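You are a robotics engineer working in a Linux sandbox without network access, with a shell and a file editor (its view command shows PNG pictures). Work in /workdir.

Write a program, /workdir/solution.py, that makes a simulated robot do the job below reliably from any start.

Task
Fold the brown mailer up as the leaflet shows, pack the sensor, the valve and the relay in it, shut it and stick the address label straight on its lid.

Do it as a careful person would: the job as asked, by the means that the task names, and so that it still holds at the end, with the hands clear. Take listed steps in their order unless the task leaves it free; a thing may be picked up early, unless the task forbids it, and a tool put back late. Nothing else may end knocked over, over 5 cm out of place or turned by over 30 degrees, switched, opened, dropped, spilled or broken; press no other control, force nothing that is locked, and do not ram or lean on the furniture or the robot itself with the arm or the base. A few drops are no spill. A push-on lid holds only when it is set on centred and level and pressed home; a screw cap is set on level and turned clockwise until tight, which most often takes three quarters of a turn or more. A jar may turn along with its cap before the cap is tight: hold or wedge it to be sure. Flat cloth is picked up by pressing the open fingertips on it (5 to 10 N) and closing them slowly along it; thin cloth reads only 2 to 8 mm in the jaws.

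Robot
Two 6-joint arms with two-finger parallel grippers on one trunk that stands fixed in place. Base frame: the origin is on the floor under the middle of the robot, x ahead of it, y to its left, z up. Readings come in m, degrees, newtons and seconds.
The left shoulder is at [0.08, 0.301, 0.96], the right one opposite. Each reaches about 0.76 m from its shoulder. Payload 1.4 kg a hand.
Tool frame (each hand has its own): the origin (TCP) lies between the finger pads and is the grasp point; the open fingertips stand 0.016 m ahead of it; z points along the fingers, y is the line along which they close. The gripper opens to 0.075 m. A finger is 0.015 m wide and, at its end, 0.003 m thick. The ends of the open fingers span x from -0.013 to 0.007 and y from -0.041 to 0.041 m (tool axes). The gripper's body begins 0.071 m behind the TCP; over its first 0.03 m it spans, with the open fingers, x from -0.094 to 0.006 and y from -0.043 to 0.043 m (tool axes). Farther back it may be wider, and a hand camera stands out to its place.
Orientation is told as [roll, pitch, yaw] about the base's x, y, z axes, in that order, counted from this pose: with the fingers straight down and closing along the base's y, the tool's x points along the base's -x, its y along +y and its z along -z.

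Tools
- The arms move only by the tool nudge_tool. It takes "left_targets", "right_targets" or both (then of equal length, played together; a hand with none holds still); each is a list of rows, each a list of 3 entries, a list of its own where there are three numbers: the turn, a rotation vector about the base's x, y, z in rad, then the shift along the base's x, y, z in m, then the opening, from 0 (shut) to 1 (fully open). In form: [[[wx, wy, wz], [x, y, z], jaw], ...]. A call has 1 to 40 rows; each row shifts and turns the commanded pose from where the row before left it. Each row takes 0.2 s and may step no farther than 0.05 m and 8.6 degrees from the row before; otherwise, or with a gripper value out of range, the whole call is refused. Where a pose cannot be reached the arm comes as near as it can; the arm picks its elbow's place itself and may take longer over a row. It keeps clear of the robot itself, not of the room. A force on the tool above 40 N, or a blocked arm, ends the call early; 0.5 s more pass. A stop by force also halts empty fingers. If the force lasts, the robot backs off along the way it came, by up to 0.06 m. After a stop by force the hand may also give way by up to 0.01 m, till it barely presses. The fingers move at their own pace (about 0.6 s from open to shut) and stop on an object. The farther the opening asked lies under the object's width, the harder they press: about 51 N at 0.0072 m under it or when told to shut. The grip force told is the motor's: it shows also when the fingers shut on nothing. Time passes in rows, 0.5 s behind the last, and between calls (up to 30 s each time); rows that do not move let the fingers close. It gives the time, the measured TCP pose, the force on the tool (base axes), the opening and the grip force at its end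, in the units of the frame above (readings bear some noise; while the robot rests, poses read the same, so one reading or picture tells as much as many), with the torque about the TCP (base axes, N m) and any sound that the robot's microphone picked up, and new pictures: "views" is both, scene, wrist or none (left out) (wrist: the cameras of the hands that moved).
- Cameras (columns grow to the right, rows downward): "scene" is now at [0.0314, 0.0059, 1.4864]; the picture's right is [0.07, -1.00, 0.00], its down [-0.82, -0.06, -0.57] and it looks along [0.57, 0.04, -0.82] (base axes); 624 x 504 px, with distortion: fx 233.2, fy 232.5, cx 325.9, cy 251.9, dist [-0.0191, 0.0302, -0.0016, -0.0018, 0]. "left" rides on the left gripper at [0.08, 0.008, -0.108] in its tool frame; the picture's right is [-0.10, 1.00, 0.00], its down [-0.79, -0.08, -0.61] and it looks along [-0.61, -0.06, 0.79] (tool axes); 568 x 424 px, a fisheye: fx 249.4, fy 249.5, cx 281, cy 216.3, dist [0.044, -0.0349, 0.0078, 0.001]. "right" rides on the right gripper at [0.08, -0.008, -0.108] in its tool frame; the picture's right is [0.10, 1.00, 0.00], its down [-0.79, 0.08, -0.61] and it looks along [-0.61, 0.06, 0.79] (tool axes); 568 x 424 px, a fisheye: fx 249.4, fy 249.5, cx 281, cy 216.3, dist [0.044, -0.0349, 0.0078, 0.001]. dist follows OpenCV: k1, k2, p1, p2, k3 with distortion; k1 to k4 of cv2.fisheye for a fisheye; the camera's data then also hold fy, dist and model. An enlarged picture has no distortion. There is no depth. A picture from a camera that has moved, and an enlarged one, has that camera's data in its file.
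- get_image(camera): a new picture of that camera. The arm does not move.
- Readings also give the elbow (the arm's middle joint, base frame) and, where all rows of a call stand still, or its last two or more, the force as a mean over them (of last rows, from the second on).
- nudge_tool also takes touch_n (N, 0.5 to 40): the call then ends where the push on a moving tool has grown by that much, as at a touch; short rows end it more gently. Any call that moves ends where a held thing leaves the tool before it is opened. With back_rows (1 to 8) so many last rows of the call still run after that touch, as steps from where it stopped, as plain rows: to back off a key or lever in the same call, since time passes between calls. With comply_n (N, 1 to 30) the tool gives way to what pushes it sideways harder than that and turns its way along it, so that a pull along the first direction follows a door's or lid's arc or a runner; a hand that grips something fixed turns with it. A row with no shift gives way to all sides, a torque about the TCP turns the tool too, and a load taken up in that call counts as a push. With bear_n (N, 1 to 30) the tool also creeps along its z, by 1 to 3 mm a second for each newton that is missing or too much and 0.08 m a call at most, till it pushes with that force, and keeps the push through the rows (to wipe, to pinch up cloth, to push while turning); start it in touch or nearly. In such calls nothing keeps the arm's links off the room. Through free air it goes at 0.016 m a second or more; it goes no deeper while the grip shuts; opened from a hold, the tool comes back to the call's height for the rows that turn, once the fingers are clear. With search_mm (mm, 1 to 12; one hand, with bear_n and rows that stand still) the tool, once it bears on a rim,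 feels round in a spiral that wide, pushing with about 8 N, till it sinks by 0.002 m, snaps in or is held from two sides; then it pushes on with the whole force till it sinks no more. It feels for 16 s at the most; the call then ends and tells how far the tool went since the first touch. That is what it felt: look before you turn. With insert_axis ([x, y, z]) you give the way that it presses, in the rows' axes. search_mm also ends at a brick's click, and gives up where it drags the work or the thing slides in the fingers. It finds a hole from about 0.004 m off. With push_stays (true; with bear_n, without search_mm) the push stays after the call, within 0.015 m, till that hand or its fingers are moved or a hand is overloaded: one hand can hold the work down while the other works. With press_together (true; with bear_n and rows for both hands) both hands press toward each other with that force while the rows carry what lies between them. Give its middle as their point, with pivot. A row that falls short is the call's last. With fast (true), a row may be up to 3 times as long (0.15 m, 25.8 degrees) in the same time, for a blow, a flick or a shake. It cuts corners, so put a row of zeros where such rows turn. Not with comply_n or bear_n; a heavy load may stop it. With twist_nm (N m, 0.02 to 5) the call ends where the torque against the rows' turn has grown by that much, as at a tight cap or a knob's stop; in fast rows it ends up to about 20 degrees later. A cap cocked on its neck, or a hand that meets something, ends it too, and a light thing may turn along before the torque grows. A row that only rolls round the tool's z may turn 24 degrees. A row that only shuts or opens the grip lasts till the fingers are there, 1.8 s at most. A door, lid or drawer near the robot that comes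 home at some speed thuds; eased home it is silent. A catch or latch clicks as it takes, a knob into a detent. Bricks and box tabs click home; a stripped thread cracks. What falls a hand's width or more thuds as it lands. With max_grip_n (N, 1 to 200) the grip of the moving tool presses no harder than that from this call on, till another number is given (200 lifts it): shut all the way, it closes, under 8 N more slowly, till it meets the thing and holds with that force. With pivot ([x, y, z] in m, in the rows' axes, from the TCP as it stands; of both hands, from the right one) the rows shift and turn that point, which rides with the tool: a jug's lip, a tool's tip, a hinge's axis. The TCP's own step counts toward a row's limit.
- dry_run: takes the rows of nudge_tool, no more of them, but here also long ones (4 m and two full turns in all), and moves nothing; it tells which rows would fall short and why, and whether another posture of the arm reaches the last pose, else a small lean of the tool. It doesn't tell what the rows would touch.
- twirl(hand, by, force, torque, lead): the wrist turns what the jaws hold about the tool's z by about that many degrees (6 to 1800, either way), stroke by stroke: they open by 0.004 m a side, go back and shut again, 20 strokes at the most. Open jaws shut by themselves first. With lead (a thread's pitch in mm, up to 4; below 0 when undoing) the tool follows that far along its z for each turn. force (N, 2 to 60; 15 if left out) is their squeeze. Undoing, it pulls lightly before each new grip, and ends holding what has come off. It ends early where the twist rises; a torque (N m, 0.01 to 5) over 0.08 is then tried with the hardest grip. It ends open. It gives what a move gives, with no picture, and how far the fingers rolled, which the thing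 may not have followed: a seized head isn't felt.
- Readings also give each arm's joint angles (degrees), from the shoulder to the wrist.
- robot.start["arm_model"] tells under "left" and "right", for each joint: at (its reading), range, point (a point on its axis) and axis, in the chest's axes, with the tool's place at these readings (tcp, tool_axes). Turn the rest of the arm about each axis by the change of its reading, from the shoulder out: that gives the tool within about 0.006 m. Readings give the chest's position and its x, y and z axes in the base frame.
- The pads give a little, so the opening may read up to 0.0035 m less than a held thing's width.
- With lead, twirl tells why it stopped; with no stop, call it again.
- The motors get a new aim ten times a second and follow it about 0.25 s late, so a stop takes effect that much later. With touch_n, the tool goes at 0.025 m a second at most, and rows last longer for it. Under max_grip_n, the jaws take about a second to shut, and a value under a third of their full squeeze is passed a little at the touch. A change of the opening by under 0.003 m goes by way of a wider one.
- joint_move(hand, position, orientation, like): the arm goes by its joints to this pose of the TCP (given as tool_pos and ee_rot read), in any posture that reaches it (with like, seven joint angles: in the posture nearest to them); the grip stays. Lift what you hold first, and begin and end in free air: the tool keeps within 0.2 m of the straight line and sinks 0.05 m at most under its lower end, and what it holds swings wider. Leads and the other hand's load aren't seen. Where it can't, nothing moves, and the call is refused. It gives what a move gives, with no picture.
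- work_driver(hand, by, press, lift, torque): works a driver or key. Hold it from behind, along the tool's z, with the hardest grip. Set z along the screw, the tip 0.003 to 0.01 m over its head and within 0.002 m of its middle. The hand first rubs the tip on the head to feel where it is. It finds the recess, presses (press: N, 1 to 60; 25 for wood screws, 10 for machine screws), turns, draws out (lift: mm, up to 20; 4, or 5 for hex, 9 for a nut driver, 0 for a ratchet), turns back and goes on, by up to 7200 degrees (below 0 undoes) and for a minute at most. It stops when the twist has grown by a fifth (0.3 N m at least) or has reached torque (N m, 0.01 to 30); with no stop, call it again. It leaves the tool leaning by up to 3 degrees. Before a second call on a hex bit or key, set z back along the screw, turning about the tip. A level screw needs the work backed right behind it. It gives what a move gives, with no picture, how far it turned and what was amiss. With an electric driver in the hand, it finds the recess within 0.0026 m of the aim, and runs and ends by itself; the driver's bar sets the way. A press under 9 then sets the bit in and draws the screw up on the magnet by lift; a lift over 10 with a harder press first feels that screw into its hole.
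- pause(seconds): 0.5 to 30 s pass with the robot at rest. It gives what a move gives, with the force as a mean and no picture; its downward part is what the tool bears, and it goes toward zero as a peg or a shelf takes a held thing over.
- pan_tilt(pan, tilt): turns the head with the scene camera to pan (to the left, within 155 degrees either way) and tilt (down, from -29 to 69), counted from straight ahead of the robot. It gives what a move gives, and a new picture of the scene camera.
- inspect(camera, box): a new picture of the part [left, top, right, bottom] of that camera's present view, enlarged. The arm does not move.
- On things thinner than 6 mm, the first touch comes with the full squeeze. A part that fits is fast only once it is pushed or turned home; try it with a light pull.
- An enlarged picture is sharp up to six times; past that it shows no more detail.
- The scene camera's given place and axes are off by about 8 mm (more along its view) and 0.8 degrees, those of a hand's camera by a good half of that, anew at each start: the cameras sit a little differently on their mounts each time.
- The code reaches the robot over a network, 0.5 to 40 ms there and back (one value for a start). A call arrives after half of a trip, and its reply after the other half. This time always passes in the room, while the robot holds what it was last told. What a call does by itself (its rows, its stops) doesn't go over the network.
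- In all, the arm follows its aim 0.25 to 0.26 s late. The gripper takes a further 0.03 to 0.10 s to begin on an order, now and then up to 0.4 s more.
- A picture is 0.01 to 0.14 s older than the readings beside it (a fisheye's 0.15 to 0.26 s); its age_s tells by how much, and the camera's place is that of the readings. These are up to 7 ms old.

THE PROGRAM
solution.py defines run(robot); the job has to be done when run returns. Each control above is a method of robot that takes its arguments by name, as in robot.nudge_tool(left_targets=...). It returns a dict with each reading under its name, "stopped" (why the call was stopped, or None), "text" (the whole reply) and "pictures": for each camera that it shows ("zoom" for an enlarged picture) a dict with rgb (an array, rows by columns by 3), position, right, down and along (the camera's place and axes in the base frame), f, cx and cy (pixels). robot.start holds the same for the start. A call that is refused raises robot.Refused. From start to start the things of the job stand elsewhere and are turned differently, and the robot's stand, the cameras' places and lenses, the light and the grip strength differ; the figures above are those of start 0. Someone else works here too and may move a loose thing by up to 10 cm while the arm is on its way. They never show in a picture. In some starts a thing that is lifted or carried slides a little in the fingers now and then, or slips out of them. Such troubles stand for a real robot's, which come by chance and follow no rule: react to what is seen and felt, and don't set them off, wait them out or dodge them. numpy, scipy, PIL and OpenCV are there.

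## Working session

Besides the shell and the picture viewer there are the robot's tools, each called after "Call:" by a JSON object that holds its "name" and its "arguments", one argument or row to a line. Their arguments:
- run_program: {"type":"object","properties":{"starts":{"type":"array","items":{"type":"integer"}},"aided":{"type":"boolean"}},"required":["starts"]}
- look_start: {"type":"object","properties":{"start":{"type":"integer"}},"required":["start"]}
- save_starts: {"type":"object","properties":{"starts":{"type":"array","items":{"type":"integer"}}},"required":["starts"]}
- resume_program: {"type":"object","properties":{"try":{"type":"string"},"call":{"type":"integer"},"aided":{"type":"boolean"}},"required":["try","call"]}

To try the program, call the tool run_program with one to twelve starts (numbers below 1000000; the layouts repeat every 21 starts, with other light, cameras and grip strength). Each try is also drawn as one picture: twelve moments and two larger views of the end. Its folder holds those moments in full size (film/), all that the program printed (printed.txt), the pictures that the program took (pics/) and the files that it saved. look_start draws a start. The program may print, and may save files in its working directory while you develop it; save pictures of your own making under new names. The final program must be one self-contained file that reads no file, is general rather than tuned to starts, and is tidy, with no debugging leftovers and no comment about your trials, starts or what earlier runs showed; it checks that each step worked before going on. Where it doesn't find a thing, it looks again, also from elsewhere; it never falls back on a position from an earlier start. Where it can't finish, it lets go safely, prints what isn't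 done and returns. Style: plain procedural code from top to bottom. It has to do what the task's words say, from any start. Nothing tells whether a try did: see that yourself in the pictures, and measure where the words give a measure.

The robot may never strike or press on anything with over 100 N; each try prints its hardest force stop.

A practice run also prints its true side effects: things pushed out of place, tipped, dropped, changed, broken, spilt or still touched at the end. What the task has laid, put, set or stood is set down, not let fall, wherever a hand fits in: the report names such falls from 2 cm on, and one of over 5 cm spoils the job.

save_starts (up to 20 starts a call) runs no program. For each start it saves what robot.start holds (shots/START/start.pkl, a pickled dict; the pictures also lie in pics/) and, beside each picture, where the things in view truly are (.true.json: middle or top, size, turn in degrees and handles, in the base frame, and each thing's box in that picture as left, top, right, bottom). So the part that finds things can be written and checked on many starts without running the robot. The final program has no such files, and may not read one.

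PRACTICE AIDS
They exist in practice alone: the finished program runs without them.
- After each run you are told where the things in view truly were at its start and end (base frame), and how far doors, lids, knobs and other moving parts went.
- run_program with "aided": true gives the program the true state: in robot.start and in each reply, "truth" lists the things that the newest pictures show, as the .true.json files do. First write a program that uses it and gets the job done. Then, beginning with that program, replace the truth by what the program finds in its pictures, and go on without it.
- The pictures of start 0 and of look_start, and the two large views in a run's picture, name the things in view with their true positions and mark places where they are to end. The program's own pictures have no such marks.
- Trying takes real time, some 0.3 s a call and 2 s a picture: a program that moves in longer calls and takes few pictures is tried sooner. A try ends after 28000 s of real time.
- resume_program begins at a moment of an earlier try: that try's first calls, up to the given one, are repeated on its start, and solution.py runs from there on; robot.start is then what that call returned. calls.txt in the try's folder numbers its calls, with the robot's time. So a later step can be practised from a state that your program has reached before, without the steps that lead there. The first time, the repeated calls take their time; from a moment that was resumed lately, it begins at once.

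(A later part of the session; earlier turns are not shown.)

```bash
cd /workdir; cat src/g_parts.py
```

```text
# ---------------------------------------------------------------- the table

def cell(p):
    """The row and column of places in a picture from above."""
    return tuple(np.moveaxis(np.clip((np.asarray(p)[..., :2] - (100, -700)) / 3, 0, (266, 466)).round().astype(int), -1, 0))


def blank_outline(pose):
    return at(pose, np.vstack([points[0][::3] for points, _ in RIMS.values()]))


def spots(places, radius):
    """A picture from above of all that is near some places."""
    free = np.ones((267, 467), np.uint8)
    free[cell(places)] = 0
    return 3 * cv2.distanceTransform(free, cv2.DIST_L2, 5) < radius


def find_table():
    """The table's front and left edge: the first straight borders outward from the blank."""
    log = np.log(from_above(S['view'], scene_camera(S['view']), S['view']['rgb'][..., 0].astype(np.float32)) + 6)
    log[spots(blank_outline(S['box']), 45)] = np.nan
    row, column = cell(at(S['box'], [0, 50, 0]))

    def border(strip):
        step = strip[2:] - strip[:-2]
        alike = np.maximum((step > 0.055).sum(1), (step < -0.055).sum(1))
        return 3 * np.argmax(np.r_[alike > np.maximum(0.6 * np.isfinite(step).sum(1), 45), True])

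    S['front'] = 100 + 3 * (row + 30) - border(log[row + 30::-1, max(column - 130, 0):column + 150])
    first = cell([S['front'] + 30, 0])[0]
    S['edge'] = -700 + 3 * column + border(log[first:first + 150, column:].T)


def on_table(place, inside):
    return S['front'] + inside < place[0] < S['front'] + 680 and S['edge'] - 1000 + inside < place[1] < S['edge'] - inside


def map_room(parts):
    """How far each place is from the things on the table that are neither the blank nor a part."""
    log = np.log(from_above(S['view'], scene_camera(S['view']), S['view']['rgb'].astype(np.float32).mean(2)) + 6)
    busy = abs(cv2.GaussianBlur(log, (0, 0), 1) - cv2.GaussianBlur(log, (0, 0), 2.5)) > 0.05
    x, y = np.mgrid[100:900:3, -700:700:3]
    busy &= (x > S['front'] + 20) & (y < S['edge'] - 20) & (y > S['edge'] - 970)
    floor = np.mgrid[-230:231:6, -124:300:6].reshape(2, -1).T
    floor = np.c_[floor, 0 * floor[:, 0]][FLAT[floor[:, 1] + 150, floor[:, 0] + 250] > 0]
    busy &= ~spots(at(S['box'], floor), 20) & ~spots([p[:3, 3] for p in parts], 70)
    S['room'] = np.minimum(3 * cv2.distanceTransform((~busy).astype(np.uint8), cv2.DIST_L2, 5), 200).round()


# ---------------------------------------------------------------- finding the parts
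# A part's own axes: the origin is on the table under the place to grip, x runs along it.

# The height of each part, its width, and its patches from above: colour, middle, length and width.
PARTS = {'valve': (18, 27, [('dark', 28, 28, 26), ('pale', -14, 56, 27)]),
         'relay': (21, 28, [('orange', -2.5, 30, 28), ('dark', 15, 5, 28)]),
         'sensor': (17, 42, [('blue', 0, 50, 42), ('pale', 0, 37, 22)])}


def colours(pic):
    """How blue, orange, dark and pale each pixel is, from 0 to 1, beside the table round it."""
    log = np.log(cv2.GaussianBlur(pic['rgb'].astype(np.float32), (0, 0), 0.6) + 6)
    grey = (abs(pic['warm']) < 0.1) & (pic['valid'] > 0)
    grey &= log[..., 1] > np.percentile(log[..., 1][grey], 70) - 0.35
    small = cv2.resize(np.dstack([log[..., 1] * grey, grey]).astype(np.float32), None, fx=0.125, fy=0.125, interpolation=cv2.INTER_AREA)
    total, share = np.moveaxis(cv2.resize(cv2.GaussianBlur(small, (0, 0), 4), grey.shape[::-1]), -1, 0)
    light = log[..., 1] - (total + 0.01 * np.median(log[..., 1][grey])) / (share + 0.01)
    redder = log[..., 0] - log[..., 1]
    redder = (redder - np.median(redder[grey])) * pic['valid']
    plain = np.interp(abs(pic['warm']), [0.25, 0.4], [1, 0]) * pic['valid']
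    maps = dict(blue=np.interp(pic['warm'], [-0.6, -0.35], [1, 0]) * pic['valid'],
                orange=np.interp(redder, [0.24, 0.31], [0, 1]),
                dark=np.interp(light, [-0.8, -0.5], [1, 0]) * plain, pale=np.interp(light, [-0.2, 0.05], [0, 1]) * plain,
                light=np.exp(light))
    return {k: m.astype(np.float32) for k, m in maps.items()}


def part_picture(name, yaw, foot):
    """The colours of a part as they show on the plane of its top, where its foot appears shifted; 1.5 mm a pixel."""
    patches = PARTS[name][2]
    picture = np.zeros((81, 81), np.uint8)
    for drop, shown in ((foot, [i for i, p in enumerate(patches) if p[3] > 25]), (0, range(len(patches)))):
        for i in shown:
            _, x, length, width = patches[i]
            top = at(turn(Z, yaw), [(x + a * length / 2, b * width / 2, 0) for a in (1, -1) for b in (1, -1)])[:, :2]
            hull = cv2.convexHull(((np.vstack([top, top + drop])[:, ::-1] / 1.5 + 40) * 8).astype(np.int32))
            cv2.fillConvexPoly(picture, hull, 0 if np.any(drop) and patches[i][0] == 'pale' else i + 1, shift=3)
    return {k: np.isin(picture, [i + 1 for i, p in enumerate(patches) if p[0] == k]).astype(np.float32) for k, *_ in patches}


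def valve_ports(light, yaw):
    """How well each place of a picture from above shows the valve's row of three dark ports."""
    x, y = np.mgrid[-60:61:1.5, -60:61:1.5]
    u, v = x * cos(yaw) + y * sin(yaw) + 14, y * cos(yaw) - x * sin(yaw)
    body = ((abs(u) < 24) & (abs(v) < 11)).astype(np.float32)
    ports = np.interp(np.hypot(wrap(u, 16.8), v), [3.5, 6.5], [0, 1])
    ports = (body * (ports - ports[body > 0].mean())).astype(np.float32)
    total, squares, fit = (cv2.matchTemplate(a, b, cv2.TM_CCORR) for a, b in ((light, body), (light ** 2, body), (light, ports)))
    return fit / np.linalg.norm(ports) / np.sqrt((squares - total ** 2 / body.sum()).clip(0) + 2)


def without_fingers(h):
    """A picture of a hand's camera, in which the open fingers do not count."""
    pic = picture(h)
    finger = np.vstack([FINGER_EDGE, [(7, 52, -24), (7, 67, -46), (7, 67, -62), (7, 40, -62), (-96, 40, -62), (-72, 67, -46)]])
    for points in (finger, finger * [1, -1, 1], [(x, y, z) for x in (-96, 7) for y in (-50, 0, 50) for z in (-62, -110)]):
        hull = cv2.convexHull(project(pic, at(inv(S[h]['mount']), points)).astype(np.int32))
        cv2.fillConvexPoly(pic['valid'], hull, 0)
    pic['valid'] = cv2.erode(pic['valid'], np.ones((9, 9), np.uint8))
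    return pic


def see_part(name, pic, camera, least, near=None):
    """The pose of a part in a picture, where it fits at least so well; or None."""
    height, _, patches = PARTS[name]
    maps = colours(pic)
    _, _, boxes, middles = cv2.connectedComponentsWithStats((from_above(pic, camera, maps[patches[0][0]], height) > 0.5).astype(np.uint8))
    places = [np.array([100 + 3 * i, -700 + 3 * j]) for (*_, area), (j, i) in zip(boxes, middles) if 20 < area < 500]
    if near is not None:
        places = [p for p in places + [near[:2, 3]] if np.linalg.norm(p - near[:2, 3]) < 130]
    found = [(least, None)]
    for place in [np.r_[p, TABLE + height] for p in places if on_table(p, 20)]:
        x, y = np.mgrid[-105:106:1.5, -105:106:1.5]
        px = project(pic, at(inv(camera), place + np.stack([x, y, 0 * x], -1)))
        seen = {k: sample(m, px) for k, m in maps.items()}
        foot = (camera[:2, 3] - place[:2]) * height / (camera[2, 3] - TABLE)

        def fit(yaw):
            score = 0
            for k, shape in part_picture(name, yaw, foot).items():
                weight, rim = (0.4, 0) if k == 'pale' else (1, 4)
                shape = shape - 0.6 * (cv2.dilate(shape, np.ones((2 * rim + 1, 2 * rim + 1))) - shape)
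                worth = np.sqrt(shape.clip(0).sum())
                score = score + np.dstack([cv2.matchTemplate(seen[k], shape, cv2.TM_CCORR) / worth, np.full((61, 61), worth)]) * weight
            score = score[..., 0] / score[..., 1]
            _, best, _, (j, i) = cv2.minMaxLoc(0.35 * score + 0.5 * valve_ports(seen['light'], yaw) if name == 'valve' else score)
            return best, place[0] + 1.5 * (i - 30), place[1] + 1.5 * (j - 30), yaw

        rough = max(fit(yaw) for yaw in range(0, 360, 15))[3]
        best, x, y, yaw = max(fit(rough + d) for d in range(-9, 10, 3))
        debug('part', name, round(best, 2), round(x), round(y), yaw)
        found.append((best, flat_pose(x, y, yaw)))
    return max(found, key=lambda f: f[0])[1]


def find_parts(*names):
    """Finds parts with the scene camera: on the left first, then all over the table with the arms aside."""
    missing = list(names)
    for least in (0.52, 0.4):
        for x, y, half in ((480, 270, 340), (480, 330, 300), (450, 0, 250), (480, -300, 320), (680, 150, 300)):
            pic = enlarged([x, y, TABLE], half)
            for name in list(missing):
                part = see_part(name, pic, scene_camera(pic), least)
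                if part is not None:
                    S['parts'][name] = part
                    missing.remove(name)
            if not missing:
                return
            travel(**{h: [aside(h)] for h in SIDE})
    raise Failed('the %s is not to be seen' % missing[0])


# ---------------------------------------------------------------- carrying the parts

HAND = np.array([(x, y, z) for x in (-96, -45, 7) for y in (-48, 48) for z in (-62, -84)] + [(0, -42, 16), (0, 42, 16)]
                + [(x, 0, -120) for x in (50, 80, 105)] + [(x, y, z) for x in (-80, -10) for y in (-35, 35) for z in (-140, -200, -260)])
GRIP = 13.5  # how high over its foot a part is gripped
SLOTS = {'valve': (-48, 19), 'relay': (48, -19), 'sensor': (0, 0)}  # where each lies in the box, and how the hand leans there


def gripping(pose, slant, up=0, **more):
    """The way of fingers that have a part between them; they slant along its x axis."""
    return aim([0, 0, GRIP + up], [sin(slant), 0, -cos(slant)], Y, [0, 0, 8], frame=pose, **more)


def unhindered(h, ways):
    """Whether a hand passes these ways clear of the standing box, the feeder, the leaflet and what stands beside the table."""
    path = [ways[0]] + [w for a, b in zip(ways, ways[1:]) for w in between(h, a, {**b, 'free': True}, 45)]
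    points = np.vstack([at(w['pose'], HAND) for w in path])
    x, y, z = at(inv(S['box']), points).T
    near_box = (abs(x) < 105) & (abs(y) < 72) & (z < 85) | (abs(x) < 150) & (y > 50) & (y < 110) & (z < 260)
    crowded = (S['room'][cell(points)] < 6) & (z < np.where(points[:, 0] > S['front'] + 480, 300, 90))
    beside = (points[:, 1] > S['edge'] + 20) & (points[:, 0] > S['front'] + 160) & (z < 260)
    return all(leeway(h, w['pose']) > 4 for w in ways) and not np.any(crowded | beside | near_box & (S['folds'].get('back', 0) > 45))


def route_to(goal, slant):
    """The ways that take a held part over its place; into the box they lead over the left wall."""
    if goal[2, 3] < TABLE + 1:
        return [gripping(goal, slant, 60)]
    level = S['box'] @ flat_pose(0, 0, 90, 0)
    return [gripping(S['box'] @ flat_pose(-215, -10, 90, 0), slant, 90), gripping(level @ shift(0, -at(inv(S['box']), goal[:3, 3])[0], 0), slant, 90)]


def plan_grip(name, goal):
    """The hand, the part's pose as the jaws will turn it, and the slant, with which it can go to a goal; or None."""
    boxed = goal[2, 3] > TABLE + 1
    options = [(abs(skew) + abs(slant - (35 if boxed else 15)) / 2 + 25 * (spin % 180 > 0) + 60 * (h == 'right'), h, spin + skew, slant)
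               for h in (['left'] if boxed else SIDE) for spin in range(0, 360, 90 if name == 'relay' and not boxed else 180)
               for skew in (0, 12, -12, 24, -24) for slant in (range(30, 46, 5) if boxed else range(0, 61, 10))]
    for _, h, spin, slant in sorted(options):
        part = S['parts'][name] @ turn(Z, spin)
        ways = [ready(h), gripping(part, slant, 60), gripping(part, slant), gripping(part, slant, 60)] + route_to(goal, slant)[:1]
        if unhindered(h, ways + [gripping(goal, slant)] * (not boxed)):
            return h, part, slant


def drag_part(name, goal):
    """Drags a part that cannot be gripped toward a goal, with shut fingers on the far half of its top."""
    toward = unit((goal - S['parts'][name])[:3, 3] * [1, 1, 0])
    place = S['parts'][name][:3, 3] - 6 * toward
    length = np.clip(np.linalg.norm(goal[:2, 3] - place[:2]), 40, 110)
    radial = np.degrees(np.arctan2(place[1] - 300, place[0] - 60))
    for swing, slant, roll in itertools.product((0, -25, 25, -50, 50), (30, 40, 50, 57, 64), (0, 60, -60, 90, -90)):
        frame = flat_pose(*place[:2], radial + swing)
        fingers, pull = np.array([sin(slant), 0, -cos(slant)]), frame[:3, :3].T @ toward
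        ways = [aim(along * pull + (PARTS[name][0] + up) * Z, fingers, at(turn(fingers, roll), Y), [6 * cos(roll), 0, 16],
                    force * (0.5 * pull * (along > 0) - Z), frame, jaw=0)
                for along, up, force in ((50, 80, 0), (0, 20, 0), (0, 0, 0), (0, 0, 4), (5, 0, 4), (length, 0, 4), (length, 0, 0), (length + 10, 60, 0))]
        if unhindered('left', [ready('left')] + ways):
            debug('drag', swing, slant, roll)
            travel(left=[ready('left')] + ways[:2])
            settle('left', close=2)
            move(step=10, left=ways[2:4])
            rep('left')
            move(step=10, left=ways[4:])
            travel(left=[ready('left')])
            return
    raise Failed('the %s is out of reach' % name)


def come_over(name, goal):
    """Brings a hand over a part and follows the part if it has moved; returns the grip, or None where there is none."""
    for _ in range(3):
        plan = plan_grip(name, goal)
        if plan is None:
            return None
        h, part, slant = plan
        debug('carry', name, h, slant, round(heading(part)))
        travel(**{h: [ready(h), gripping(part, slant, 60, jaw=OPEN)]})
        seen = see_part(name, without_fingers(h), hand_camera(h), 0.39, part)
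        debug('seen', None if seen is None else ((inv(S['parts'][name]) @ seen)[:2, 3], round(wrap(heading(seen) - heading(S['parts'][name]), 180))))
        if seen is not None and np.linalg.norm((seen - part)[:2, 3]) < 15 and abs(wrap(heading(seen) - heading(S['parts'][name]), 180)) < 25:
            return h, shift(*(seen - part)[:2, 3], 0) @ part, slant
        travel(**{h: [ready(h), parked(h)]})
        find_parts(name)
    plan = plan_grip(name, goal)
    if plan is not None:
        travel(**{plan[0]: [ready(plan[0]), gripping(*plan[1:], 60, jaw=OPEN)]})
    return plan


def lower(h, goal, slant):
    """Lowers a held part onto its place, and tries a little to each side where it lands on something."""
    for aside in (0, 7, -7):
        place = goal @ shift(0, aside, 0)
        move(step=12, **{h: [gripping(place, slant, 30)]})
        settle(h, close=3, tries=2)
        move(step=6, **{h: [gripping(place, slant), gripping(place, slant, force=-Z)]})
        rep(h, 'down')
        if miss(h)[2] < 8:
            break
    move(rest=2, **{h: [gripping(place, slant, jaw=gap(h) + 8)]})
    S['carried'] = None
    move(step=12, **{h: [gripping(place, slant, 25)]})


def carry(name, goal):
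    """Picks a part up and sets it down at a goal; tells whether it got there."""
    plan = come_over(name, goal)
    if plan is None:
        return False
    h, part, slant = plan
    width = PARTS[name][1]
    move(step=12, **{h: [gripping(part, slant, 30, jaw=width + 30), gripping(part, slant, 12)]})
    settle(h, close=3, tries=1)
    move(step=5, **{h: [gripping(part, slant)]})
    move(rest=3, **{h: [gripping(part, slant, jaw=0)]})
    S['carried'] = plan
    rep(h, 'grip')
    move(step=15, **{h: [gripping(part, slant, 60)]})
    route = route_to(goal, slant)
    for passed, w in enumerate(route + [None]):
        if gap(h) < 10:
            S['carried'] = None
            travel(**{h: [S[h]['way']] + route[:passed][::-1] + [ready(h)]})
            return False
        if w:
            travel(**{h: [w]})
    lower(h, goal, slant)
    move(step=15, **{h: route[-1:]})
    travel(**{h: route[::-1] + [ready(h)]})
    return True


def free_place(name, taken):
    """A pose near the left arm, away from the places that are taken."""
    others = [p[:3, 3] for other, p in S['parts'].items() if other != name]
    x, y = np.mgrid[100:900:3, -700:700:3]
    free = ~taken & (S['room'] > 70) & (x > S['front'] + 60) & (y < S['edge'] - 55) & (np.hypot(x - 60, y - 300) < 620)
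    for p in others:
        free &= np.hypot((x - p[0]) / 105, (y - p[1]) / 85) > 1
    if not free.any():
        raise Failed('there is no room for the %s' % name)
    best = np.argmin(np.where(free, np.hypot(x - 520, y - 330), 1e9))
    return flat_pose(x.flat[best], y.flat[best], 0)


def put_aside(name, taken):
    """Sets a part down near the left arm, or drags it closer where there is no grip for that."""
    goal = free_place(name, taken)
    if plan_grip(name, goal) is None:
        drag_part(name, goal)
    else:
        carry(name, goal)


def clear_away(taken):
    """Takes the parts off the places that the blank and the hands need."""
    for _ in range(10):
        name = next((name for name, part in S['parts'].items() if taken[cell(part[:3, 3])]), None)
        if name is None:
            return
        put_aside(name, cv2.dilate(taken.astype(np.uint8), np.ones((7, 7))) > 0)
        park()
        find_parts(*PARTS)
    raise Failed('the parts cannot be cleared away')


def in_box(part):
    x, y, _ = at(inv(S['box']), part[:3, 3])
    return abs(x) < 85 and abs(y) < 58


def pack(name):
    """Lays a part in its place in the box."""
    x, lean = SLOTS[name]
    for _ in range(6):
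        find_parts(name)
        if in_box(S['parts'][name]):
            return
        goal = S['box'] @ flat_pose(x, 2, 90, CARD + abs(lean) / 5) @ turn(X, lean, GRIP * Z)
        if plan_grip(name, goal) is None:
            put_aside(name, spots(area(S['box'], 170, -130, 400), 60))
            done = False
        else:
            done = carry(name, goal)
        check(5, lid=4)
        pic = enlarged(at(S['box'], [0, 0, 20]), 200)
        part = see_part(name, pic, scene_camera(pic), 0.4, goal)
        debug('packed', name, done, None if part is None else (at(inv(S['box']), part[:3, 3])[:2], round(heading(inv(S['box']) @ part))), parts_truth())
        if done and part is not None and in_box(part):
            S['parts'][name] = part
            return
    raise Failed('the %s cannot be packed' % name)


# ---------------------------------------------------------------- bringing the blank into place

MIDDLE = shift(0, 35, 0)  # the point round which it is turned


def area(pose, half, near, far):
    """Points all over an oblong before the mailer's pose."""
    return at(pose, [(x, y, 0) for x in np.linspace(-half, half, half // 6) for y in np.linspace(near, far, (far - near) // 12)])


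def crowding(points, wanted):
    return np.sum((wanted - S['room'][cell(points)]).clip(0) ** 2) / wanted ** 2


def work_pose():
    """Where the blank can be folded with room for the hands, and with the fewest parts in the way."""
    def cost(pose):
        x, y = pose[:2, 3]
        hands = np.vstack([area(pose, 320, -55, 85), area(pose, 190, -85, 200)])
        return 30 * crowding(hands, 10) + 10 * crowding(blank_outline(pose), 10) + abs(y) + 3 * max(y + 400 - S['edge'], 0) - x

    return min((flat_pose(max(x, S['front'] + 78), y, -90) for x in (383, 389, 395) for y in range(-100, 141, 10)), key=cost)


def swept_by(route):
    """The points that the blank's outline passes on a route of (x, y, yaw) of its middle."""
    stations = np.vstack([np.linspace(a, b, 10) for a, b in zip(route, route[1:])])
    outline = blank_outline(inv(MIDDLE))[::2, :2] @ [1, 1j]
    points = outline * np.exp(1j * np.radians(stations[:, 2:])) + (stations[:, :2] @ [1, 1j])[:, None]
    return np.stack([points.real, points.imag], -1).reshape(-1, 2)


def station(pose):
    return np.array([*(pose @ MIDDLE)[:2, 3], heading(pose)])


def plan_route(goal):
    """The route to a pose that keeps the blank off the feeder and the leaflet, straight or by way of a place to turn."""
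    a, b = station(S['box']), station(goal)
    short = wrap(b[2] - a[2])
    routes = []
    for spin in [short] + [short - 360 * np.sign(short)] * bool(abs(short) > 100):
        end = np.r_[b[:2], a[2] + spin]
        routes += [np.array([a, end])] + [np.array([a] + [(x, y, a[2] + t * spin) for t in turns] + [end])
                                         for x in range(int(b[0]) - 30, int(b[0]) + 60, 30) for y in range(-120, 151, 30)
                                         for turns in ([0], [0.5], [1], [0, 1])]
    return min(routes, key=lambda r: crowding(swept_by(r), 18) / (len(r) - 1) + len(r) + abs(np.diff(r, axis=0)).sum() / 100)


def solid_spot(point):
    """The nearest place on the flat blank that is clear of its edges, creases and slots."""
    plain = cv2.dilate(FLAT, np.ones((33, 39))) == cv2.erode(FLAT, np.ones((33, 39)))
    places = np.argwhere(plain & (FLAT > 0))[:, ::-1] - (250, 150)
    return places[np.linalg.norm(places - point[:2], axis=1).argmin()]


def slide(goal):
    """Drags the blank toward (x, y, yaw) with the shut fingers of both hands, turning it by 50 degrees at the most."""
    start = station(S['box'])
    spin = wrap(goal[2] - start[2])
    path = np.r_[goal[:2] - start[:2], spin] / (abs(spin) // 50 + 1)

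    def pressing(h, t, down, drag=0):
        s = SIDE[h]
        spot = solid_spot(at(MIDDLE @ turn(Z, -start[2] - 0.5 * path[2]), [0, 100 * s, 0]))
        places = [at(flat_pose(*(start + u * path)) @ inv(MIDDLE), [*spot, CARD + 1]) for u in (t, t + 0.01)]
        radial = (places[0] - [60, 300 * s, 0]) * [1, 1, 0]
        fingers = unit(radial) * np.clip((np.linalg.norm(radial) - 420) / 250, 0, 0.8) - Z
        return aim(places[0], fingers, at(turn(Z, (t - 0.5) * path[2]), Y), frame=np.eye(4), jaw=0,
                   force=down * (drag * unit(places[1] - places[0]) - Z))

    travel(**{h: [shifted(pressing(h, 0, 0), 90 * Z, jaw=0), shifted(pressing(h, 0, 0), 20 * Z)] for h in SIDE})
    move(step=8, **{h: [pressing(h, 0, 0), pressing(h, 0, 7)] for h in SIDE})
    move(step=15, rest=1, **{h: [pressing(h, t, 7, 0.55) for t in np.linspace(0, 1, 6)] for h in SIDE})
    lift(left=0, right=0)
    S['box'] = flat_pose(*(start + path)) @ inv(MIDDLE)
    park()
    look(moved=25, half=330)


def slide_to(stop, slack):
    for _ in range(7):
        off = stop - station(S['box'])
        if max(np.linalg.norm(off[:2]) / 12, abs(wrap(off[2])) / 3.5) < slack:
            return
        slide(stop)
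    raise Failed('the blank does not slide into place')


def place_blank():
    """Clears the parts away and slides the blank to where it is to be folded."""
    goal = S['place'] = work_pose()
    route = plan_route(goal)
    debug('route', route)
    later = S['later'] = shutting_pose(goal)
    hands = np.vstack([area(goal, 285, -45, 20), area(goal, 170, -130, 125), area(later, 165, -130, 400), blank_outline(goal)])
    clear_away(spots(swept_by(route), 55) | spots(hands, 50))
    for stop in route[1:-1]:
        slide_to(stop, 2)
    slide_to(route[-1], 1)


def shutting_pose(pose):
    """Where the box is packed and shut."""
    x = max(418, S['front'] + 72)
    y = min(range(-100, 141, 10), key=lambda y: 30 * crowding(area(flat_pose(x, y, -90), 125, -85, 85), 10) + abs(y - np.interp(pose[1, 3], [20, 60], [-30, 10])))
    return flat_pose(x, y, -90)


def drag_box(goal):
    """Takes the box to a pose by its front wall."""
    for _ in range(3):
        if np.linalg.norm((goal - S['box'])[:2, 3]) < 10 and abs(wrap(heading(goal) - heading(S['box']))) < 2.5:
            return
        h = 'left' if S['box'][1, 3] > 60 else 'right'
        hold = on_front_wall(h, 0)
        travel(**{h: [idle(hold, 90, jaw=36), idle(hold, 45)]})
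        move(step=12, **{h: [hold] + [{**hold, 'jaw': 0}] * 4})
        pull = 0.6 * unit((goal - S['box'])[:3, 3])
        S['box'] = goal
        move(step=10, rest=1, **{h: [{**on_front_wall(h, 0), 'force': pull}]})
        lift(90, **{h: 36})
        park()
        look(moved=8, unsure={'lid': 4})


def on_front_wall(h, down):
    return aim([-30 * SIDE[h], -61, 42], [0.45 * SIDE[h], 0, -1], SIDE[h] * Y, force=-down * Z)
```

```bash
cd /workdir; cat src/h_lid.py src/i_label.py; cat scratch/evfront.py; cat dev/sub.py; cat scratch/lg.py
```

```text
# ---------------------------------------------------------------- shutting the lid

CORNER = 40  # how far from the tuck flap's crease the fingertips lie
TUCK = 114  # how far the tuck flap is creased
SHUT = 85  # from this angle on the lid counts as shut
SQUEEZE = 124  # how far it is bent while the lid comes down; it clears the front wall from 105 degrees on


def lid_angle():
    return fold('back') + fold('lid') - 90


def panel(name, lid, **more):
    """The pose of a panel with the lid at an angle from upright; in the end the back wall gives way."""
    back = np.interp(lid, [20, 50], [S['folds']['back'], 88])
    return S['box'] @ panel_poses({**S['folds'], 'back': back, 'lid': lid + 90 - back, **more})[name]


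def backed(w, by, **more):
    """The same way, drawn back along the fingers."""
    return shifted(w, -by * Z, np.zeros(3), frame=w['pose'], **more)


def steer(h, hold, ways, step=8):
    """Like pinned, but after each way the command is corrected by what the hand has missed it by."""
    for w in ways:
        pinned(h, hold, [w], step)
        debug('steer', miss(h), S['box'][:3, :3].T @ S[h]['trim'][:3])
        S[h]['trim'][:3] = np.clip(S[h]['trim'][:3] - 0.6 * S['box'][:3, :3] @ miss(h), -30, 30)


def on_wing(h, angle, down=0):
    """The way that pinches a wing of the upright lid."""
    s, name = SIDE[h], 'wing' + LETTER[h]
    w = aim([-116 * s, 194, CARD / 2], [s * sin(62), -cos(62), 0], -s * Z, frame=panel(name, lid_angle(), **{name: angle}), jaw=0)
    return {**w, 'force': -down * Z}


def turn_wings():
    """Pinches both wings and turns them in, one after the other."""
    first = {h: on_wing(h, max(18, fold('wing' + LETTER[h]))) for h in SIDE}
    travel(**{h: [shifted(w, [-90 * SIDE[h], -5, 45], jaw=56), shifted(w, [-42 * SIDE[h], 3, 20])] for h, w in first.items()})
    move(step=12, **{h: [shifted(w)] for h, w in first.items()})
    for h in SIDE:
        settle(h, close=2, tries=2)
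    move(rest=2, **{h: [w] for h, w in first.items()})
    rep('left', 'pinch'); rep('right', 'pinch')
    require(min(map(gap, SIDE)) > 0.8, 'the fingers have missed a wing')
    there = (60, 80, 100, 115, 115, 100, 80, 55)
    angles = [(a, a) for a in (25, 40)] + [(a, 40) for a in there] + [(55, a) for a in there]
    move(step=14, **{h: [on_wing(h, pair[i], 1) for pair in angles] for i, h in enumerate(SIDE)})
    move(step=15, **{h: [on_wing(h, 55)] + [backed(on_wing(h, 55), 0, jaw=30)] * 2 + [backed(on_wing(h, 55), 50)] for h in SIDE})
    S['folds'].update(wingL=55, wingR=55)
    park()


def round_wing(h, angle, effort=1):
    """The way of one finger on a wing's outer face, while the other one comes behind the lid."""
    s = SIDE[h]
    along, normal = -s * X * cos(angle) + Z * sin(angle), s * X * sin(angle) + Z * cos(angle)
    place = [-82.7 * s, 186, CARD / 2] + 40 * along - 2 * normal
    jaw = place[2] + np.interp(angle, [90, 135], [12, 2])
    force = np.interp(angle, [50, 100, 140, 170], [0, 5, 5, 0]) * s * X + np.interp(angle, [50, 70, 100], [0, 1, 0]) * Z
    return aim(place, [s * sin(70), -cos(70), 0], -s * Z, [-6, -s * jaw / 2, 16], effort * force, panel('lid', lid_angle()), jaw=jaw)


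def flatten_wing(h):
    """Squeezes a wing flat onto the lid, so that it then stays square to it."""
    s, g = SIDE[h], OTHER[h]
    hold = aim([30 * s, -61, 42], [-0.45 * s, 0, -1], -s * Y, force=-14 * Z, jaw=0)
    rest = S['folds']['wing' + LETTER[h]]
    first = round_wing(h, rest - 12, 0)
    travel(**{h: [shifted(first, [-55 * s, -8, 12], jaw=first['jaw']), shifted(first, -10 * s * X)], g: [idle(hold, 90, jaw=30), idle(hold, 40)]})
    move(step=10, **{h: [first], g: [idle(hold)] + [idle(hold, jaw=0)] * 3 + [hold]})
    steer(h, hold, [round_wing(h, a) for a in np.linspace(rest + 10, 135, 5)], 9)
    pinned(h, hold, [round_wing(h, 150), shifted(round_wing(h, 178), -8 * s * X, jaw=0)] + [shifted(round_wing(h, 178), -8 * s * X, jaw=0)] * 3, 9)
    rep(h, 'flat')
    S[h]['trim'] = np.zeros(6)
    pinned(h, hold, [shifted(round_wing(h, a, 0), -8 * s * X, jaw=round_wing(h, a)['jaw']) for a in (165, 145, 125, 105)] + [
        shifted(round_wing(h, 90, 0), [-15 * s, -5, 0], jaw=70), shifted(round_wing(h, 90, 0), [-70 * s, -5, 20])], 14)
    lift(90, **{g: 30})
    S['folds']['wing' + LETTER[h]] = 95
    park()


def on_rim(h):
    """The way of shut fingers that hold the box down by the top of a side wall."""
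    s = SIDE[h]
    return aim([-90 * s, -25, 69], [s * sin(42), 0.25, -cos(42)], -X, [3, 2.5 * s, 16], -17 * Z, jaw=0)


def hold_rim():
    hold = on_rim('right')
    travel(right=[shifted(backed(hold, 70), -30 * Y, jaw=0), idle(hold, 10)])
    settle('right', close=1)
    move(step=8, right=[idle(hold), hold])
    return hold


def turn_tuck(hold):
    """Pinches the tuck flap and turns it forward, while the lid leans back to give the wrist room."""
    upright = lid_angle()

    def pinch(lid, tuck, push=0):
        return aim([-38, 274, CARD / 2], [sin(40), -cos(40), 0], -Z, frame=panel('tuck', lid, tuck=tuck), jaw=0) | {
            'force': -push * panel('lid', lid)[:3, 2]}

    first = pinch(upright - 4, max(24, fold('tuck')))
    travel(left=[shifted(first, [-80, -10, 45], jaw=60), shifted(first, [-30, -6, 42])])
    move(step=10, left=[first | {'jaw': None}])
    settle('left', close=2, tries=2)
    move(rest=2, left=[first])
    rep('left', 'pinch')
    require(gap('left') > 0.8, 'the fingers have missed the tuck flap')
    back = next(a for a in range(-24, -46, -2) if margin('left', pinch(a, TUCK + 2)['pose']) > 1 or a < -42)
    pinned('left', hold, [pinch(upright + t * (back - upright), t * (TUCK + 2), 1.5 + 1.5 * t) for t in np.linspace(0.3, 1, 7)], 10)
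    rep('left', 'turned %d' % back); peek('turned', c=(0, 40, 110), half=200)
    rest = 0.56 * TUCK - 7
    pinned('left', hold, [pinch(back + t * (25 - back), TUCK + t * (rest - 22 - TUCK), 3 - 4.5 * t) for t in np.linspace(0.2, 1, 5)], 14)
    free = backed(pinch(8, rest), 0, jaw=30)
    pinned('left', hold, [pinch(8, rest), free, free, backed(free, 55), shifted(backed(free, 55), -60 * X)], 15)
    S['folds'].update(lid=98 - S['folds']['back'], tuck=rest)


def tip_lid(hold):
    """Pushes the lid forward from behind, so that it stays within the arm's reach."""
    def behind(lid, force=0):
        return aim([-58, 222, -7], [sin(70), -cos(70), 0], -Z, force=force * Z, frame=panel('lid', lid), jaw=0)

    start = lid_angle() - 7
    travel(left=[shifted(behind(start), [-55, -8, 12], jaw=0)])
    pinned('left', hold, [behind(start)] + [behind(a, 2) for a in np.linspace(start + 12, 52, 5)], 12)
    rep('left', 'tipped')
    pinned('left', hold, [behind(a) for a in (45, 30, 15)] + [shifted(behind(15), [-70, 0, 30])], 15)
    S['folds']['lid'] = 112 - S['folds']['back']
    lift(right=0)


def astride(place, lean, point, force, jaw):
    """The way of the left hand, which comes from the side and has its fingers one behind the other."""
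    return aim(place, 1.8 * X + Y * sin(lean) - Z * cos(lean), Y * cos(lean) + Z * sin(lean), point, force, jaw=jaw)


def on_corner(lid, tuck, effort=1):
    """The way with one fingertip on the lid and one on the tuck flap, and the crease between them close to the palm."""
    L, T = (inv(S['box']) @ panel(name, lid, tuck=tuck) for name in ('lid', 'tuck'))
    rear, front = at(L, [25, 239 - CORNER, -0.5]), at(T, [25, 239 + CORNER, -0.5])
    push = np.interp(tuck, [S['folds']['tuck'], TUCK], [0, 3.5])
    force = push * T[:3, 2] + (180 - push * (CORNER + 115 * cos(tuck))) / (115 - CORNER) * L[:3, 2] - 0.5 * push * L[:3, 1]
    return astride((rear + front) / 2, max(lid + tuck / 2 - 90, -50), [6, 0, 16], effort * force, np.linalg.norm(rear - front))


def on_lid(lid, lean, force, jaw=OPEN):
    """The way of the rear fingertip on the lid, which pushes square to it."""
    T = inv(S['box']) @ panel('lid', lid)
    return astride(at(T, [25, 239 - CORNER, -0.5]), lean, [6, jaw / 2, 16], force * T[:3, 2], jaw)


def tuck_in(hold):
    """Takes the corner of lid and tuck flap between the fingers, and swings it down till the flap is in the box."""
    lid, tuck = lid_angle() + 2, S['folds']['tuck'] + 8
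    first = on_corner(lid, tuck, 0)
    travel(left=[shifted(first, [-80, 0, 45], jaw=first['jaw']), shifted(first, [-10, 10, 30])])
    move(step=10, left=[shifted(first, [0, 4, 4])])
    settle('left', close=2)
    trim = S['left']['trim'].copy()
    for t in np.linspace(0, 1, 6):
        now = max(lid, 30 + 14 * t)
        pinned('left', hold, [on_corner(now, np.interp(t, [0, 0.8, 1], [tuck, SQUEEZE - 4, SQUEEZE]))])
        debug('steer', miss('left'), S['box'][:3, :3].T @ S['left']['trim'][:3])
        along = panel('lid', now)[:3, 1]
        off = S['box'][:3, :3] @ miss('left')
        S['left']['trim'][:3] -= 0.6 * (t < 0.7) * (off - along * min(off @ along, 0))
    pinned('left', hold, [on_corner(max(a, lid), SQUEEZE) for a in (52, 58, 64)], 6)
    rep('left'); peek('swing', c=(0, 20, 90), half=170)
    S['left']['trim'] = trim
    pinned('left', hold, [on_lid(70, 25, 3, 56), on_lid(73, 8, 3, 62), on_lid(78, -8, 4, 66)], 6)
    rep('left'); peek('let go', c=(0, 20, 90), half=170)


def press_lid(hold):
    pinned('left', hold, [on_lid(90, -10, 6, 66), on_lid(90, -10, 11, 66)], 6)
    rep('left', 'pressed'); peek('pressed', c=(0, 20, 60), half=150)
    lift(120, left=66, right=0)
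    S['folds'].update(lid=181 - fold('back'), tuck=85)


def see_lid():
    """Measures from the side how far the lid is shut."""
    def folds(lid):
        return {**S['folds'], 'lid': lid + 90 - fold('back'), 'tuck': 85 if lid > 66 else 48}

    travel(left=[aim([-125, 0, 170], X - Z, Y, jaw=OPEN)], right=[parked('right') | {'jaw': None}])
    pic = without_fingers('left')
    T, worth = inv(hand_camera('left')) @ S['box'], (pic['brown'] - 0.4) * pic['valid']
    S['folds'] = folds(max(range(10, 92, 3), key=lambda lid: (mailer_mask(pic, T, panel_poses(folds(lid))) * worth).sum()))
    debug('lid', lid_angle())
    look('left', 6, dict(back=3, lid=5, tuck=6))
    S['left']['local'] = np.zeros(6)
    travel(left=[parked('left')])
    look(moved=8, needed=False)

# ---------------------------------------------------------------- the label
# Its own axes: the origin is its middle, x runs from its free end toward the feeder, z up.

FEEDER = 75.0  # its height
PINCH = 15  # how much of the label goes between the fingers
DROOP = 11  # how far its other end then hangs down


def best_places(score, count):
    """The highest peaks of a stack of score maps, as (score, map, row, column)."""
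    top, peaks = score.max(0), []
    for _ in range(count):
        i, j = np.unravel_index(top.argmax(), top.shape)
        peaks.append((top[i, j], score[:, i, j].argmax(), i, j))
        cv2.circle(top, (int(j), int(i)), 15, -9, -1)
    return peaks


def label_guesses(pic):
    """Places where a pale oblong lies on a dark block."""
    grey = from_above(pic, scene_camera(pic), pic['rgb'].astype(np.float32).mean(2), FEEDER)
    grey = np.clip(grey / np.median(grey[60:160, 130:330]), 0.5, 0.9)
    x, y = np.mgrid[-105:106:3, -105:106:3]
    yaws, score = range(-60, 61, 6), []
    for yaw in yaws:
        u, v = x * cos(yaw) + y * sin(yaw), abs(y * cos(yaw) - x * sin(yaw))
        pale, dark = (abs(u) < 43) & (v < 28), (u > -10) & (u < 75) & (v < 54) & ((u > 49) | (v > 34))
        score.append(cv2.filter2D(grey, -1, pale / pale.sum() - dark / dark.sum()))
    guesses = [flat_pose(100 + 3 * i, -700 + 3 * j, yaws[k], TABLE + FEEDER) for s, k, i, j in best_places(np.array(score), 12) if s > 0.2]
    return [guess for guess in guesses if on_table(guess[:3, 3], 0)][:2]


def fit_label(pic, camera, guess, least, loose=0.1):
    """The pose of a label, where at least that share of its pale rim shows, or None; it lies loose mm off its plane."""
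    t = np.linspace(-0.9, 0.9, 20)[:, None]
    sides = ((45 * X, 30 * Y), (-45 * X, 30 * Y), (30 * Y, 45 * X), (-30 * Y, 45 * X))
    rim, out = np.vstack([a + t * b for a, b in sides]), np.vstack([unit(a) + 0 * t for a, _ in sides])
    eye = (inv(guess) @ camera)[:3, 3]
    normal = out + Z * np.sum(out * (rim - eye), 1, keepdims=True) / eye[2]
    J = np.c_[normal, np.radians(np.cross(rim, normal))]
    grey = np.log(pic['rgb'].astype(np.float32).mean(2) + 10)
    v, spread = np.zeros(6), np.array([20, 20, loose, loose / 4, loose / 4, 20])
    for reach in (14, 9, 5, 3, 2, 2):
        steps = np.arange(-reach - 1, reach + 1.1, 0.25)
        line = sample(grey, project(pic, at(inv(camera) @ guess @ twist(v), rim[:, None] + steps[:, None] * out[:, None])))
        fall = (line[:, :-8] - line[:, 8:]).clip(0) * (line[:, :-8] > np.percentile(line, 75) - 0.3)
        fall *= np.minimum.accumulate(line[:, ::-1] < line.max(1, keepdims=True) - 0.1, 1)[:, ::-1][:, 8:] + 0.5
        steps = steps[4:-4]
        weight = (fall - 0.6 * fall.max(1, keepdims=True)).clip(0) * (abs(steps - steps[fall.argmax(1), None]) < 2)
        offset, good = weight @ steps / (weight.sum(1) + 1e-9), fall.max(1) > 0.18
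        step = np.zeros(6)
        for width in reach * np.array([1, 0.5, 0.33, 0.33]):
            trust = good / (1 + ((offset - J @ step) / width) ** 2) / (4 * width) ** 2
            step = np.linalg.solve(J.T @ (J * trust[:, None]) + np.diag(spread ** -2), J.T @ (trust * offset) - v / spread ** 2)
        v = v + step
    fitting = good & (abs(offset - J @ step) < 1.2)
    debug('label', (guess @ twist(v))[:3, 3], round(heading(guess @ twist(v)), 1), v, fitting.sum())
    return guess @ twist(v) if fitting.mean() > least else None


def find_label():
    travel(right=[aside('right')])
    for pan, tilt in ((0, 58), (-25, 55), (-40, 48)):
        S['view'] = prepare(dict(call('pan_tilt', pan=pan, tilt=tilt)['pictures']['scene']))
        for guess in label_guesses(S['view']):
            pic = enlarged(guess[:3, 3], 130)
            label = fit_label(pic, scene_camera(pic), guess, 0.55)
            if label is not None:
                return label
    raise Failed('the label is not to be seen')


def by_label(label, grasp, pitch, **more):
    """The way of the right hand that pinches the label's free end, which is bent up by the pitch."""
    slant, sign = grasp
    return aim([0, 0, 0], [cos(slant), sin(slant), 0], sign * Z, frame=label @ shift(PINCH - 45, 0, 0) @ turn(Y, pitch), **more)


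def on_the_lid():
    """The pose that the label is to have, as the leaflet shows it."""
    return S['box'] @ flat_pose(18, 65 * cos(fold('back')) - 1, 90, 68)


def best_pitch(label, grasp, liked, shifts):
    """How good a pinch is for the right arm, also when it is shifted, and its best pitch."""
    def merit(pitch):
        poses = [by_label(label @ shift(p), grasp, pitch)['pose'] for p in shifts]
        x, y, z = at(inv(S['box']) @ poses[0], HAND).T
        blocked = np.any((abs(x) < 110) & (abs(y) < 85) & (z < 85) & (np.linalg.norm(HAND, axis=1) > 50))
        return 5 * min(8, *[leeway('right', pose, 165) for pose in poses]) - 100 * blocked - abs(pitch - liked) / 2

    return max((merit(pitch), pitch) for pitch in range(24, 55, 3))


def plan_pinch(label):
    """The grasp with which the label can be both taken and laid, and the pitch at either end."""
    plans = []
    for grasp in ((slant, sign) for sign in (1, -1) for slant in range(-25, 26, 5)):
        first = best_pitch(label, grasp, 24, ((0, 0, 0), (-40, 0, 75), (14, 0, 90)))
        last = best_pitch(on_the_lid(), grasp, 39, ((0, 0, 12), (-30, 0, 14), (20, 0, 70)))
        plans.append((first[0] + last[0] - abs(grasp[0]) / 2, grasp, first[1], last[1]))
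    debug('pinch', max(plans))
    return max(plans)[1:]


def take_label():
    """Pinches the label's free end and peels it off the feeder."""
    label = find_label()
    grasp, pitch, later = plan_pinch(label)
    over = by_label(label @ shift(-40, 0, 75), grasp, pitch, jaw=48)
    travel(right=[parked('right'), over])
    seen = fit_label(picture('right'), hand_camera('right'), label, 0.45, 5)
    if seen is None:
        require(np.linalg.norm((find_label() - label)[:2, 3]) < 6, 'the label has moved')
        travel(right=[parked('right'), over])
    else:
        label = flat_pose(*seen[:2, 3], heading(seen), seen[2, 3])
    w = by_label(label, grasp, pitch)
    approach('right', [backed(w, 45), backed(w, 25)])
    for short in (0, 6, 12):
        w = by_label(label @ shift(-short, 0, 0), grasp, pitch, jaw=48)
        move(step=8, right=[w])
        settle('right', close=2, tries=2)
        move(rest=2, right=[{**w, 'jaw': 0}])
        rep('right')
        if gap('right') < 1.3:
            break
        move(rest=2, right=[w])
    else:
        raise Failed('the fingers shut on the feeder')
    x, y, _ = at(inv(label) @ tool_pose('right'), TIP)
    move(step=6, right=[by_label(label @ shift(x, 0, z), grasp, pitch) for x, z in ((2, 15), (7, 32), (14, 50), (14, 90))])
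    travel(right=[{**over, 'jaw': 0}])
    require(fit_label(picture('right'), hand_camera('right'), label, 0.45, 5) is None, 'the label has stayed on the feeder')
    S['pinch'] = grasp, later, x + 45, y


def lay_label():
    """Sets the label's far edge on the lid, and lays the label down from there."""
    grasp, pitch, depth, across = S['pinch']
    free = 90 - depth
    look(moved=8, needed=False)
    lid = on_the_lid()

    def held(height, above=0):
        along = depth - PINCH + free - np.sqrt(free ** 2 - height ** 2)
        return by_label(lid @ shift(along, across, height + above), grasp, pitch)

    hanging = pitch + np.degrees(DROOP / free)
    touch = free * sin(hanging)
    travel(right=[held(touch, 45)], left=[aim([-120, 45, 200], 0.55 * X - Z, Y, jaw=OPEN)])
    approach('right', [shifted(held(touch, 34), [10, -8, 0]), held(touch, 14)])
    rep('right')
    if look('left', 3, needed=False) > 0.4:
        label = on_the_lid() @ shift(0, 0, 14) @ turn(Y, hanging, 45 * X)
        seen = fit_label(S['picture'], hand_camera('left'), label, 0.3, 4)
        debug('in hand', None if seen is None else S['box'][:3, :3].T @ (at(seen, 45 * X) - at(label, 45 * X)), (on_the_lid() - lid)[:3, 3], label_truth())
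        if seen is not None:
            lid = shift((at(label, 45 * X) - at(seen, 45 * X)).clip(-12, 12) * [1, 1, 0]) @ lid
            move(step=4, right=[held(touch, 14)])
    S['left']['local'] = np.zeros(6)
    last = held(12)
    move(step=4, right=[held(touch, 4)] + [held(height) for height in np.linspace(touch, 12, 5)])
    S['pinch'] = None
    rep('right'); peek('laid', c=(0, 0, 68), half=130)
    hold = aim([24, 2, 0], [0, -sin(40), -cos(40)], X, [6, 0, 16], -8 * Z, on_the_lid(), jaw=0)
    travel(left=[shifted(idle(hold, 70), -40 * X, jaw=0), idle(hold, 15)])
    move(step=6, left=[idle(hold), hold])
    move(step=4, right=[{**last, 'jaw': 10}] * 2 + [shifted(last, -12 * Y)])
    move(step=5, right=[shifted(last, [0, -30, 2]), shifted(last, [10, -35, 50])])
    lift(30, left=0)


def press_label():
    """Presses the label on with both fingertips, from its middle outward, and measures how it lies."""
    def tips(x, jaw, up=0, force=0):
        return aim([x, 0, 1 + up], 0.35 * X - Z, Y, force=-force * Z, frame=on_the_lid(), jaw=jaw)

    hold = on_rim('left')
    travel(left=[idle(hold, 30), idle(hold, 10)])
    move(step=8, left=[idle(hold), hold])
    travel(right=[tips(0, 20, 60), tips(0, 20, 10)])
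    settle('right', close=1.5)
    spots = [(x, jaw) for jaw in (20, 50) for x in (0, 13, 26, 38, -13, -26, -38)]
    move(step=15, right=[tips(*spot, *dab) for spot in spots for dab in ((8, 0), (0, 0), (0, 7), (0, 0), (8, 0))])
    lift(left=0, right=50)
    see_lid()
    pic = enlarged(on_the_lid()[:3, 3], 130)
    label = fit_label(pic, scene_camera(pic), on_the_lid(), 0.5)
    peek('end', c=(0, 0, 68), half=130); debug(label_truth())
    require(label is not None, 'the label is not to be seen on the lid')
    off = inv(on_the_lid()) @ label
    print('The label lies %.0f mm and %.1f degrees off its place.' % (np.linalg.norm(off[:2, 3]), abs(heading(off))))
    require(lid_angle() > SHUT, 'the lid has opened')


exec(open('/workdir/scratch/lg.py').read())
for d in sorted(glob.glob('runs/06[2-5]_*')):
    try: t=open(d+'/dbg.txt').read()
    except: continue
    m=re.search(r"\[(\d+)\] look .*'front_earL'.*\n",t)
    if not m: continue
    pic,T,f=pickle.load(open(d+'/o%03d.pkl'%int(m[1]),'rb'))
    tr=re.search(r' front=(\d+)',t[m.start():]); mx=re.search(r'\] 178.*front=(\d+)',t)
    sc=[(min(fluting(pic,T,{**f,'front':a},'front',[(15*s,-124),(85*s,-124)]) for s in (1,-1)),a) for a in range(50,101)]
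    b=max(sc); print(d[5:],'max',mx and mx[1],'true',tr and tr[1],'look %.0f'%f['front'],'flute %.2f %d'%b,'other %.2f'%max(s for s,a in sc if abs(a-b[1])>7), [a for s,a in sc if s>0.85*b[0]])
def sub(f,*pairs):
    s=open(f).read()
    for a,b in zip(pairs[::2],pairs[1::2]):
        assert s.count(a)==1,(f,a,s.count(a)); s=s.replace(a,b)
    open(f,'w').write(s)
exec(open('/workdir/dev/L.py').read())
def load(run):
    L=[]
    with open(f'/workdir/runs/{run}/log.pkl','rb') as f:
        while True:
            try: L.append(pickle.load(f))
            except EOFError: break
    return L
def state(run,ck):
    S.update(pickle.loads(zlib.decompress(base64.b64decode(open(f'/workdir/runs/{run}/ck_{ck}.txt').read()))))
def pics(run):
    out=[]
    for n,r in load(run):
        for k,p in r.get('pictures',{}).items():
            p=dict(p); p['rgb']=cv2.imdecode(p['rgb'],1); p['truth']={t['name']:t for t in r.get('truth') or []}; p['key']=k; out.append(p)
    return out
def bright(im,q=93): return np.clip(im*(225/np.percentile(im,q)),0,255).astype('u1')
```

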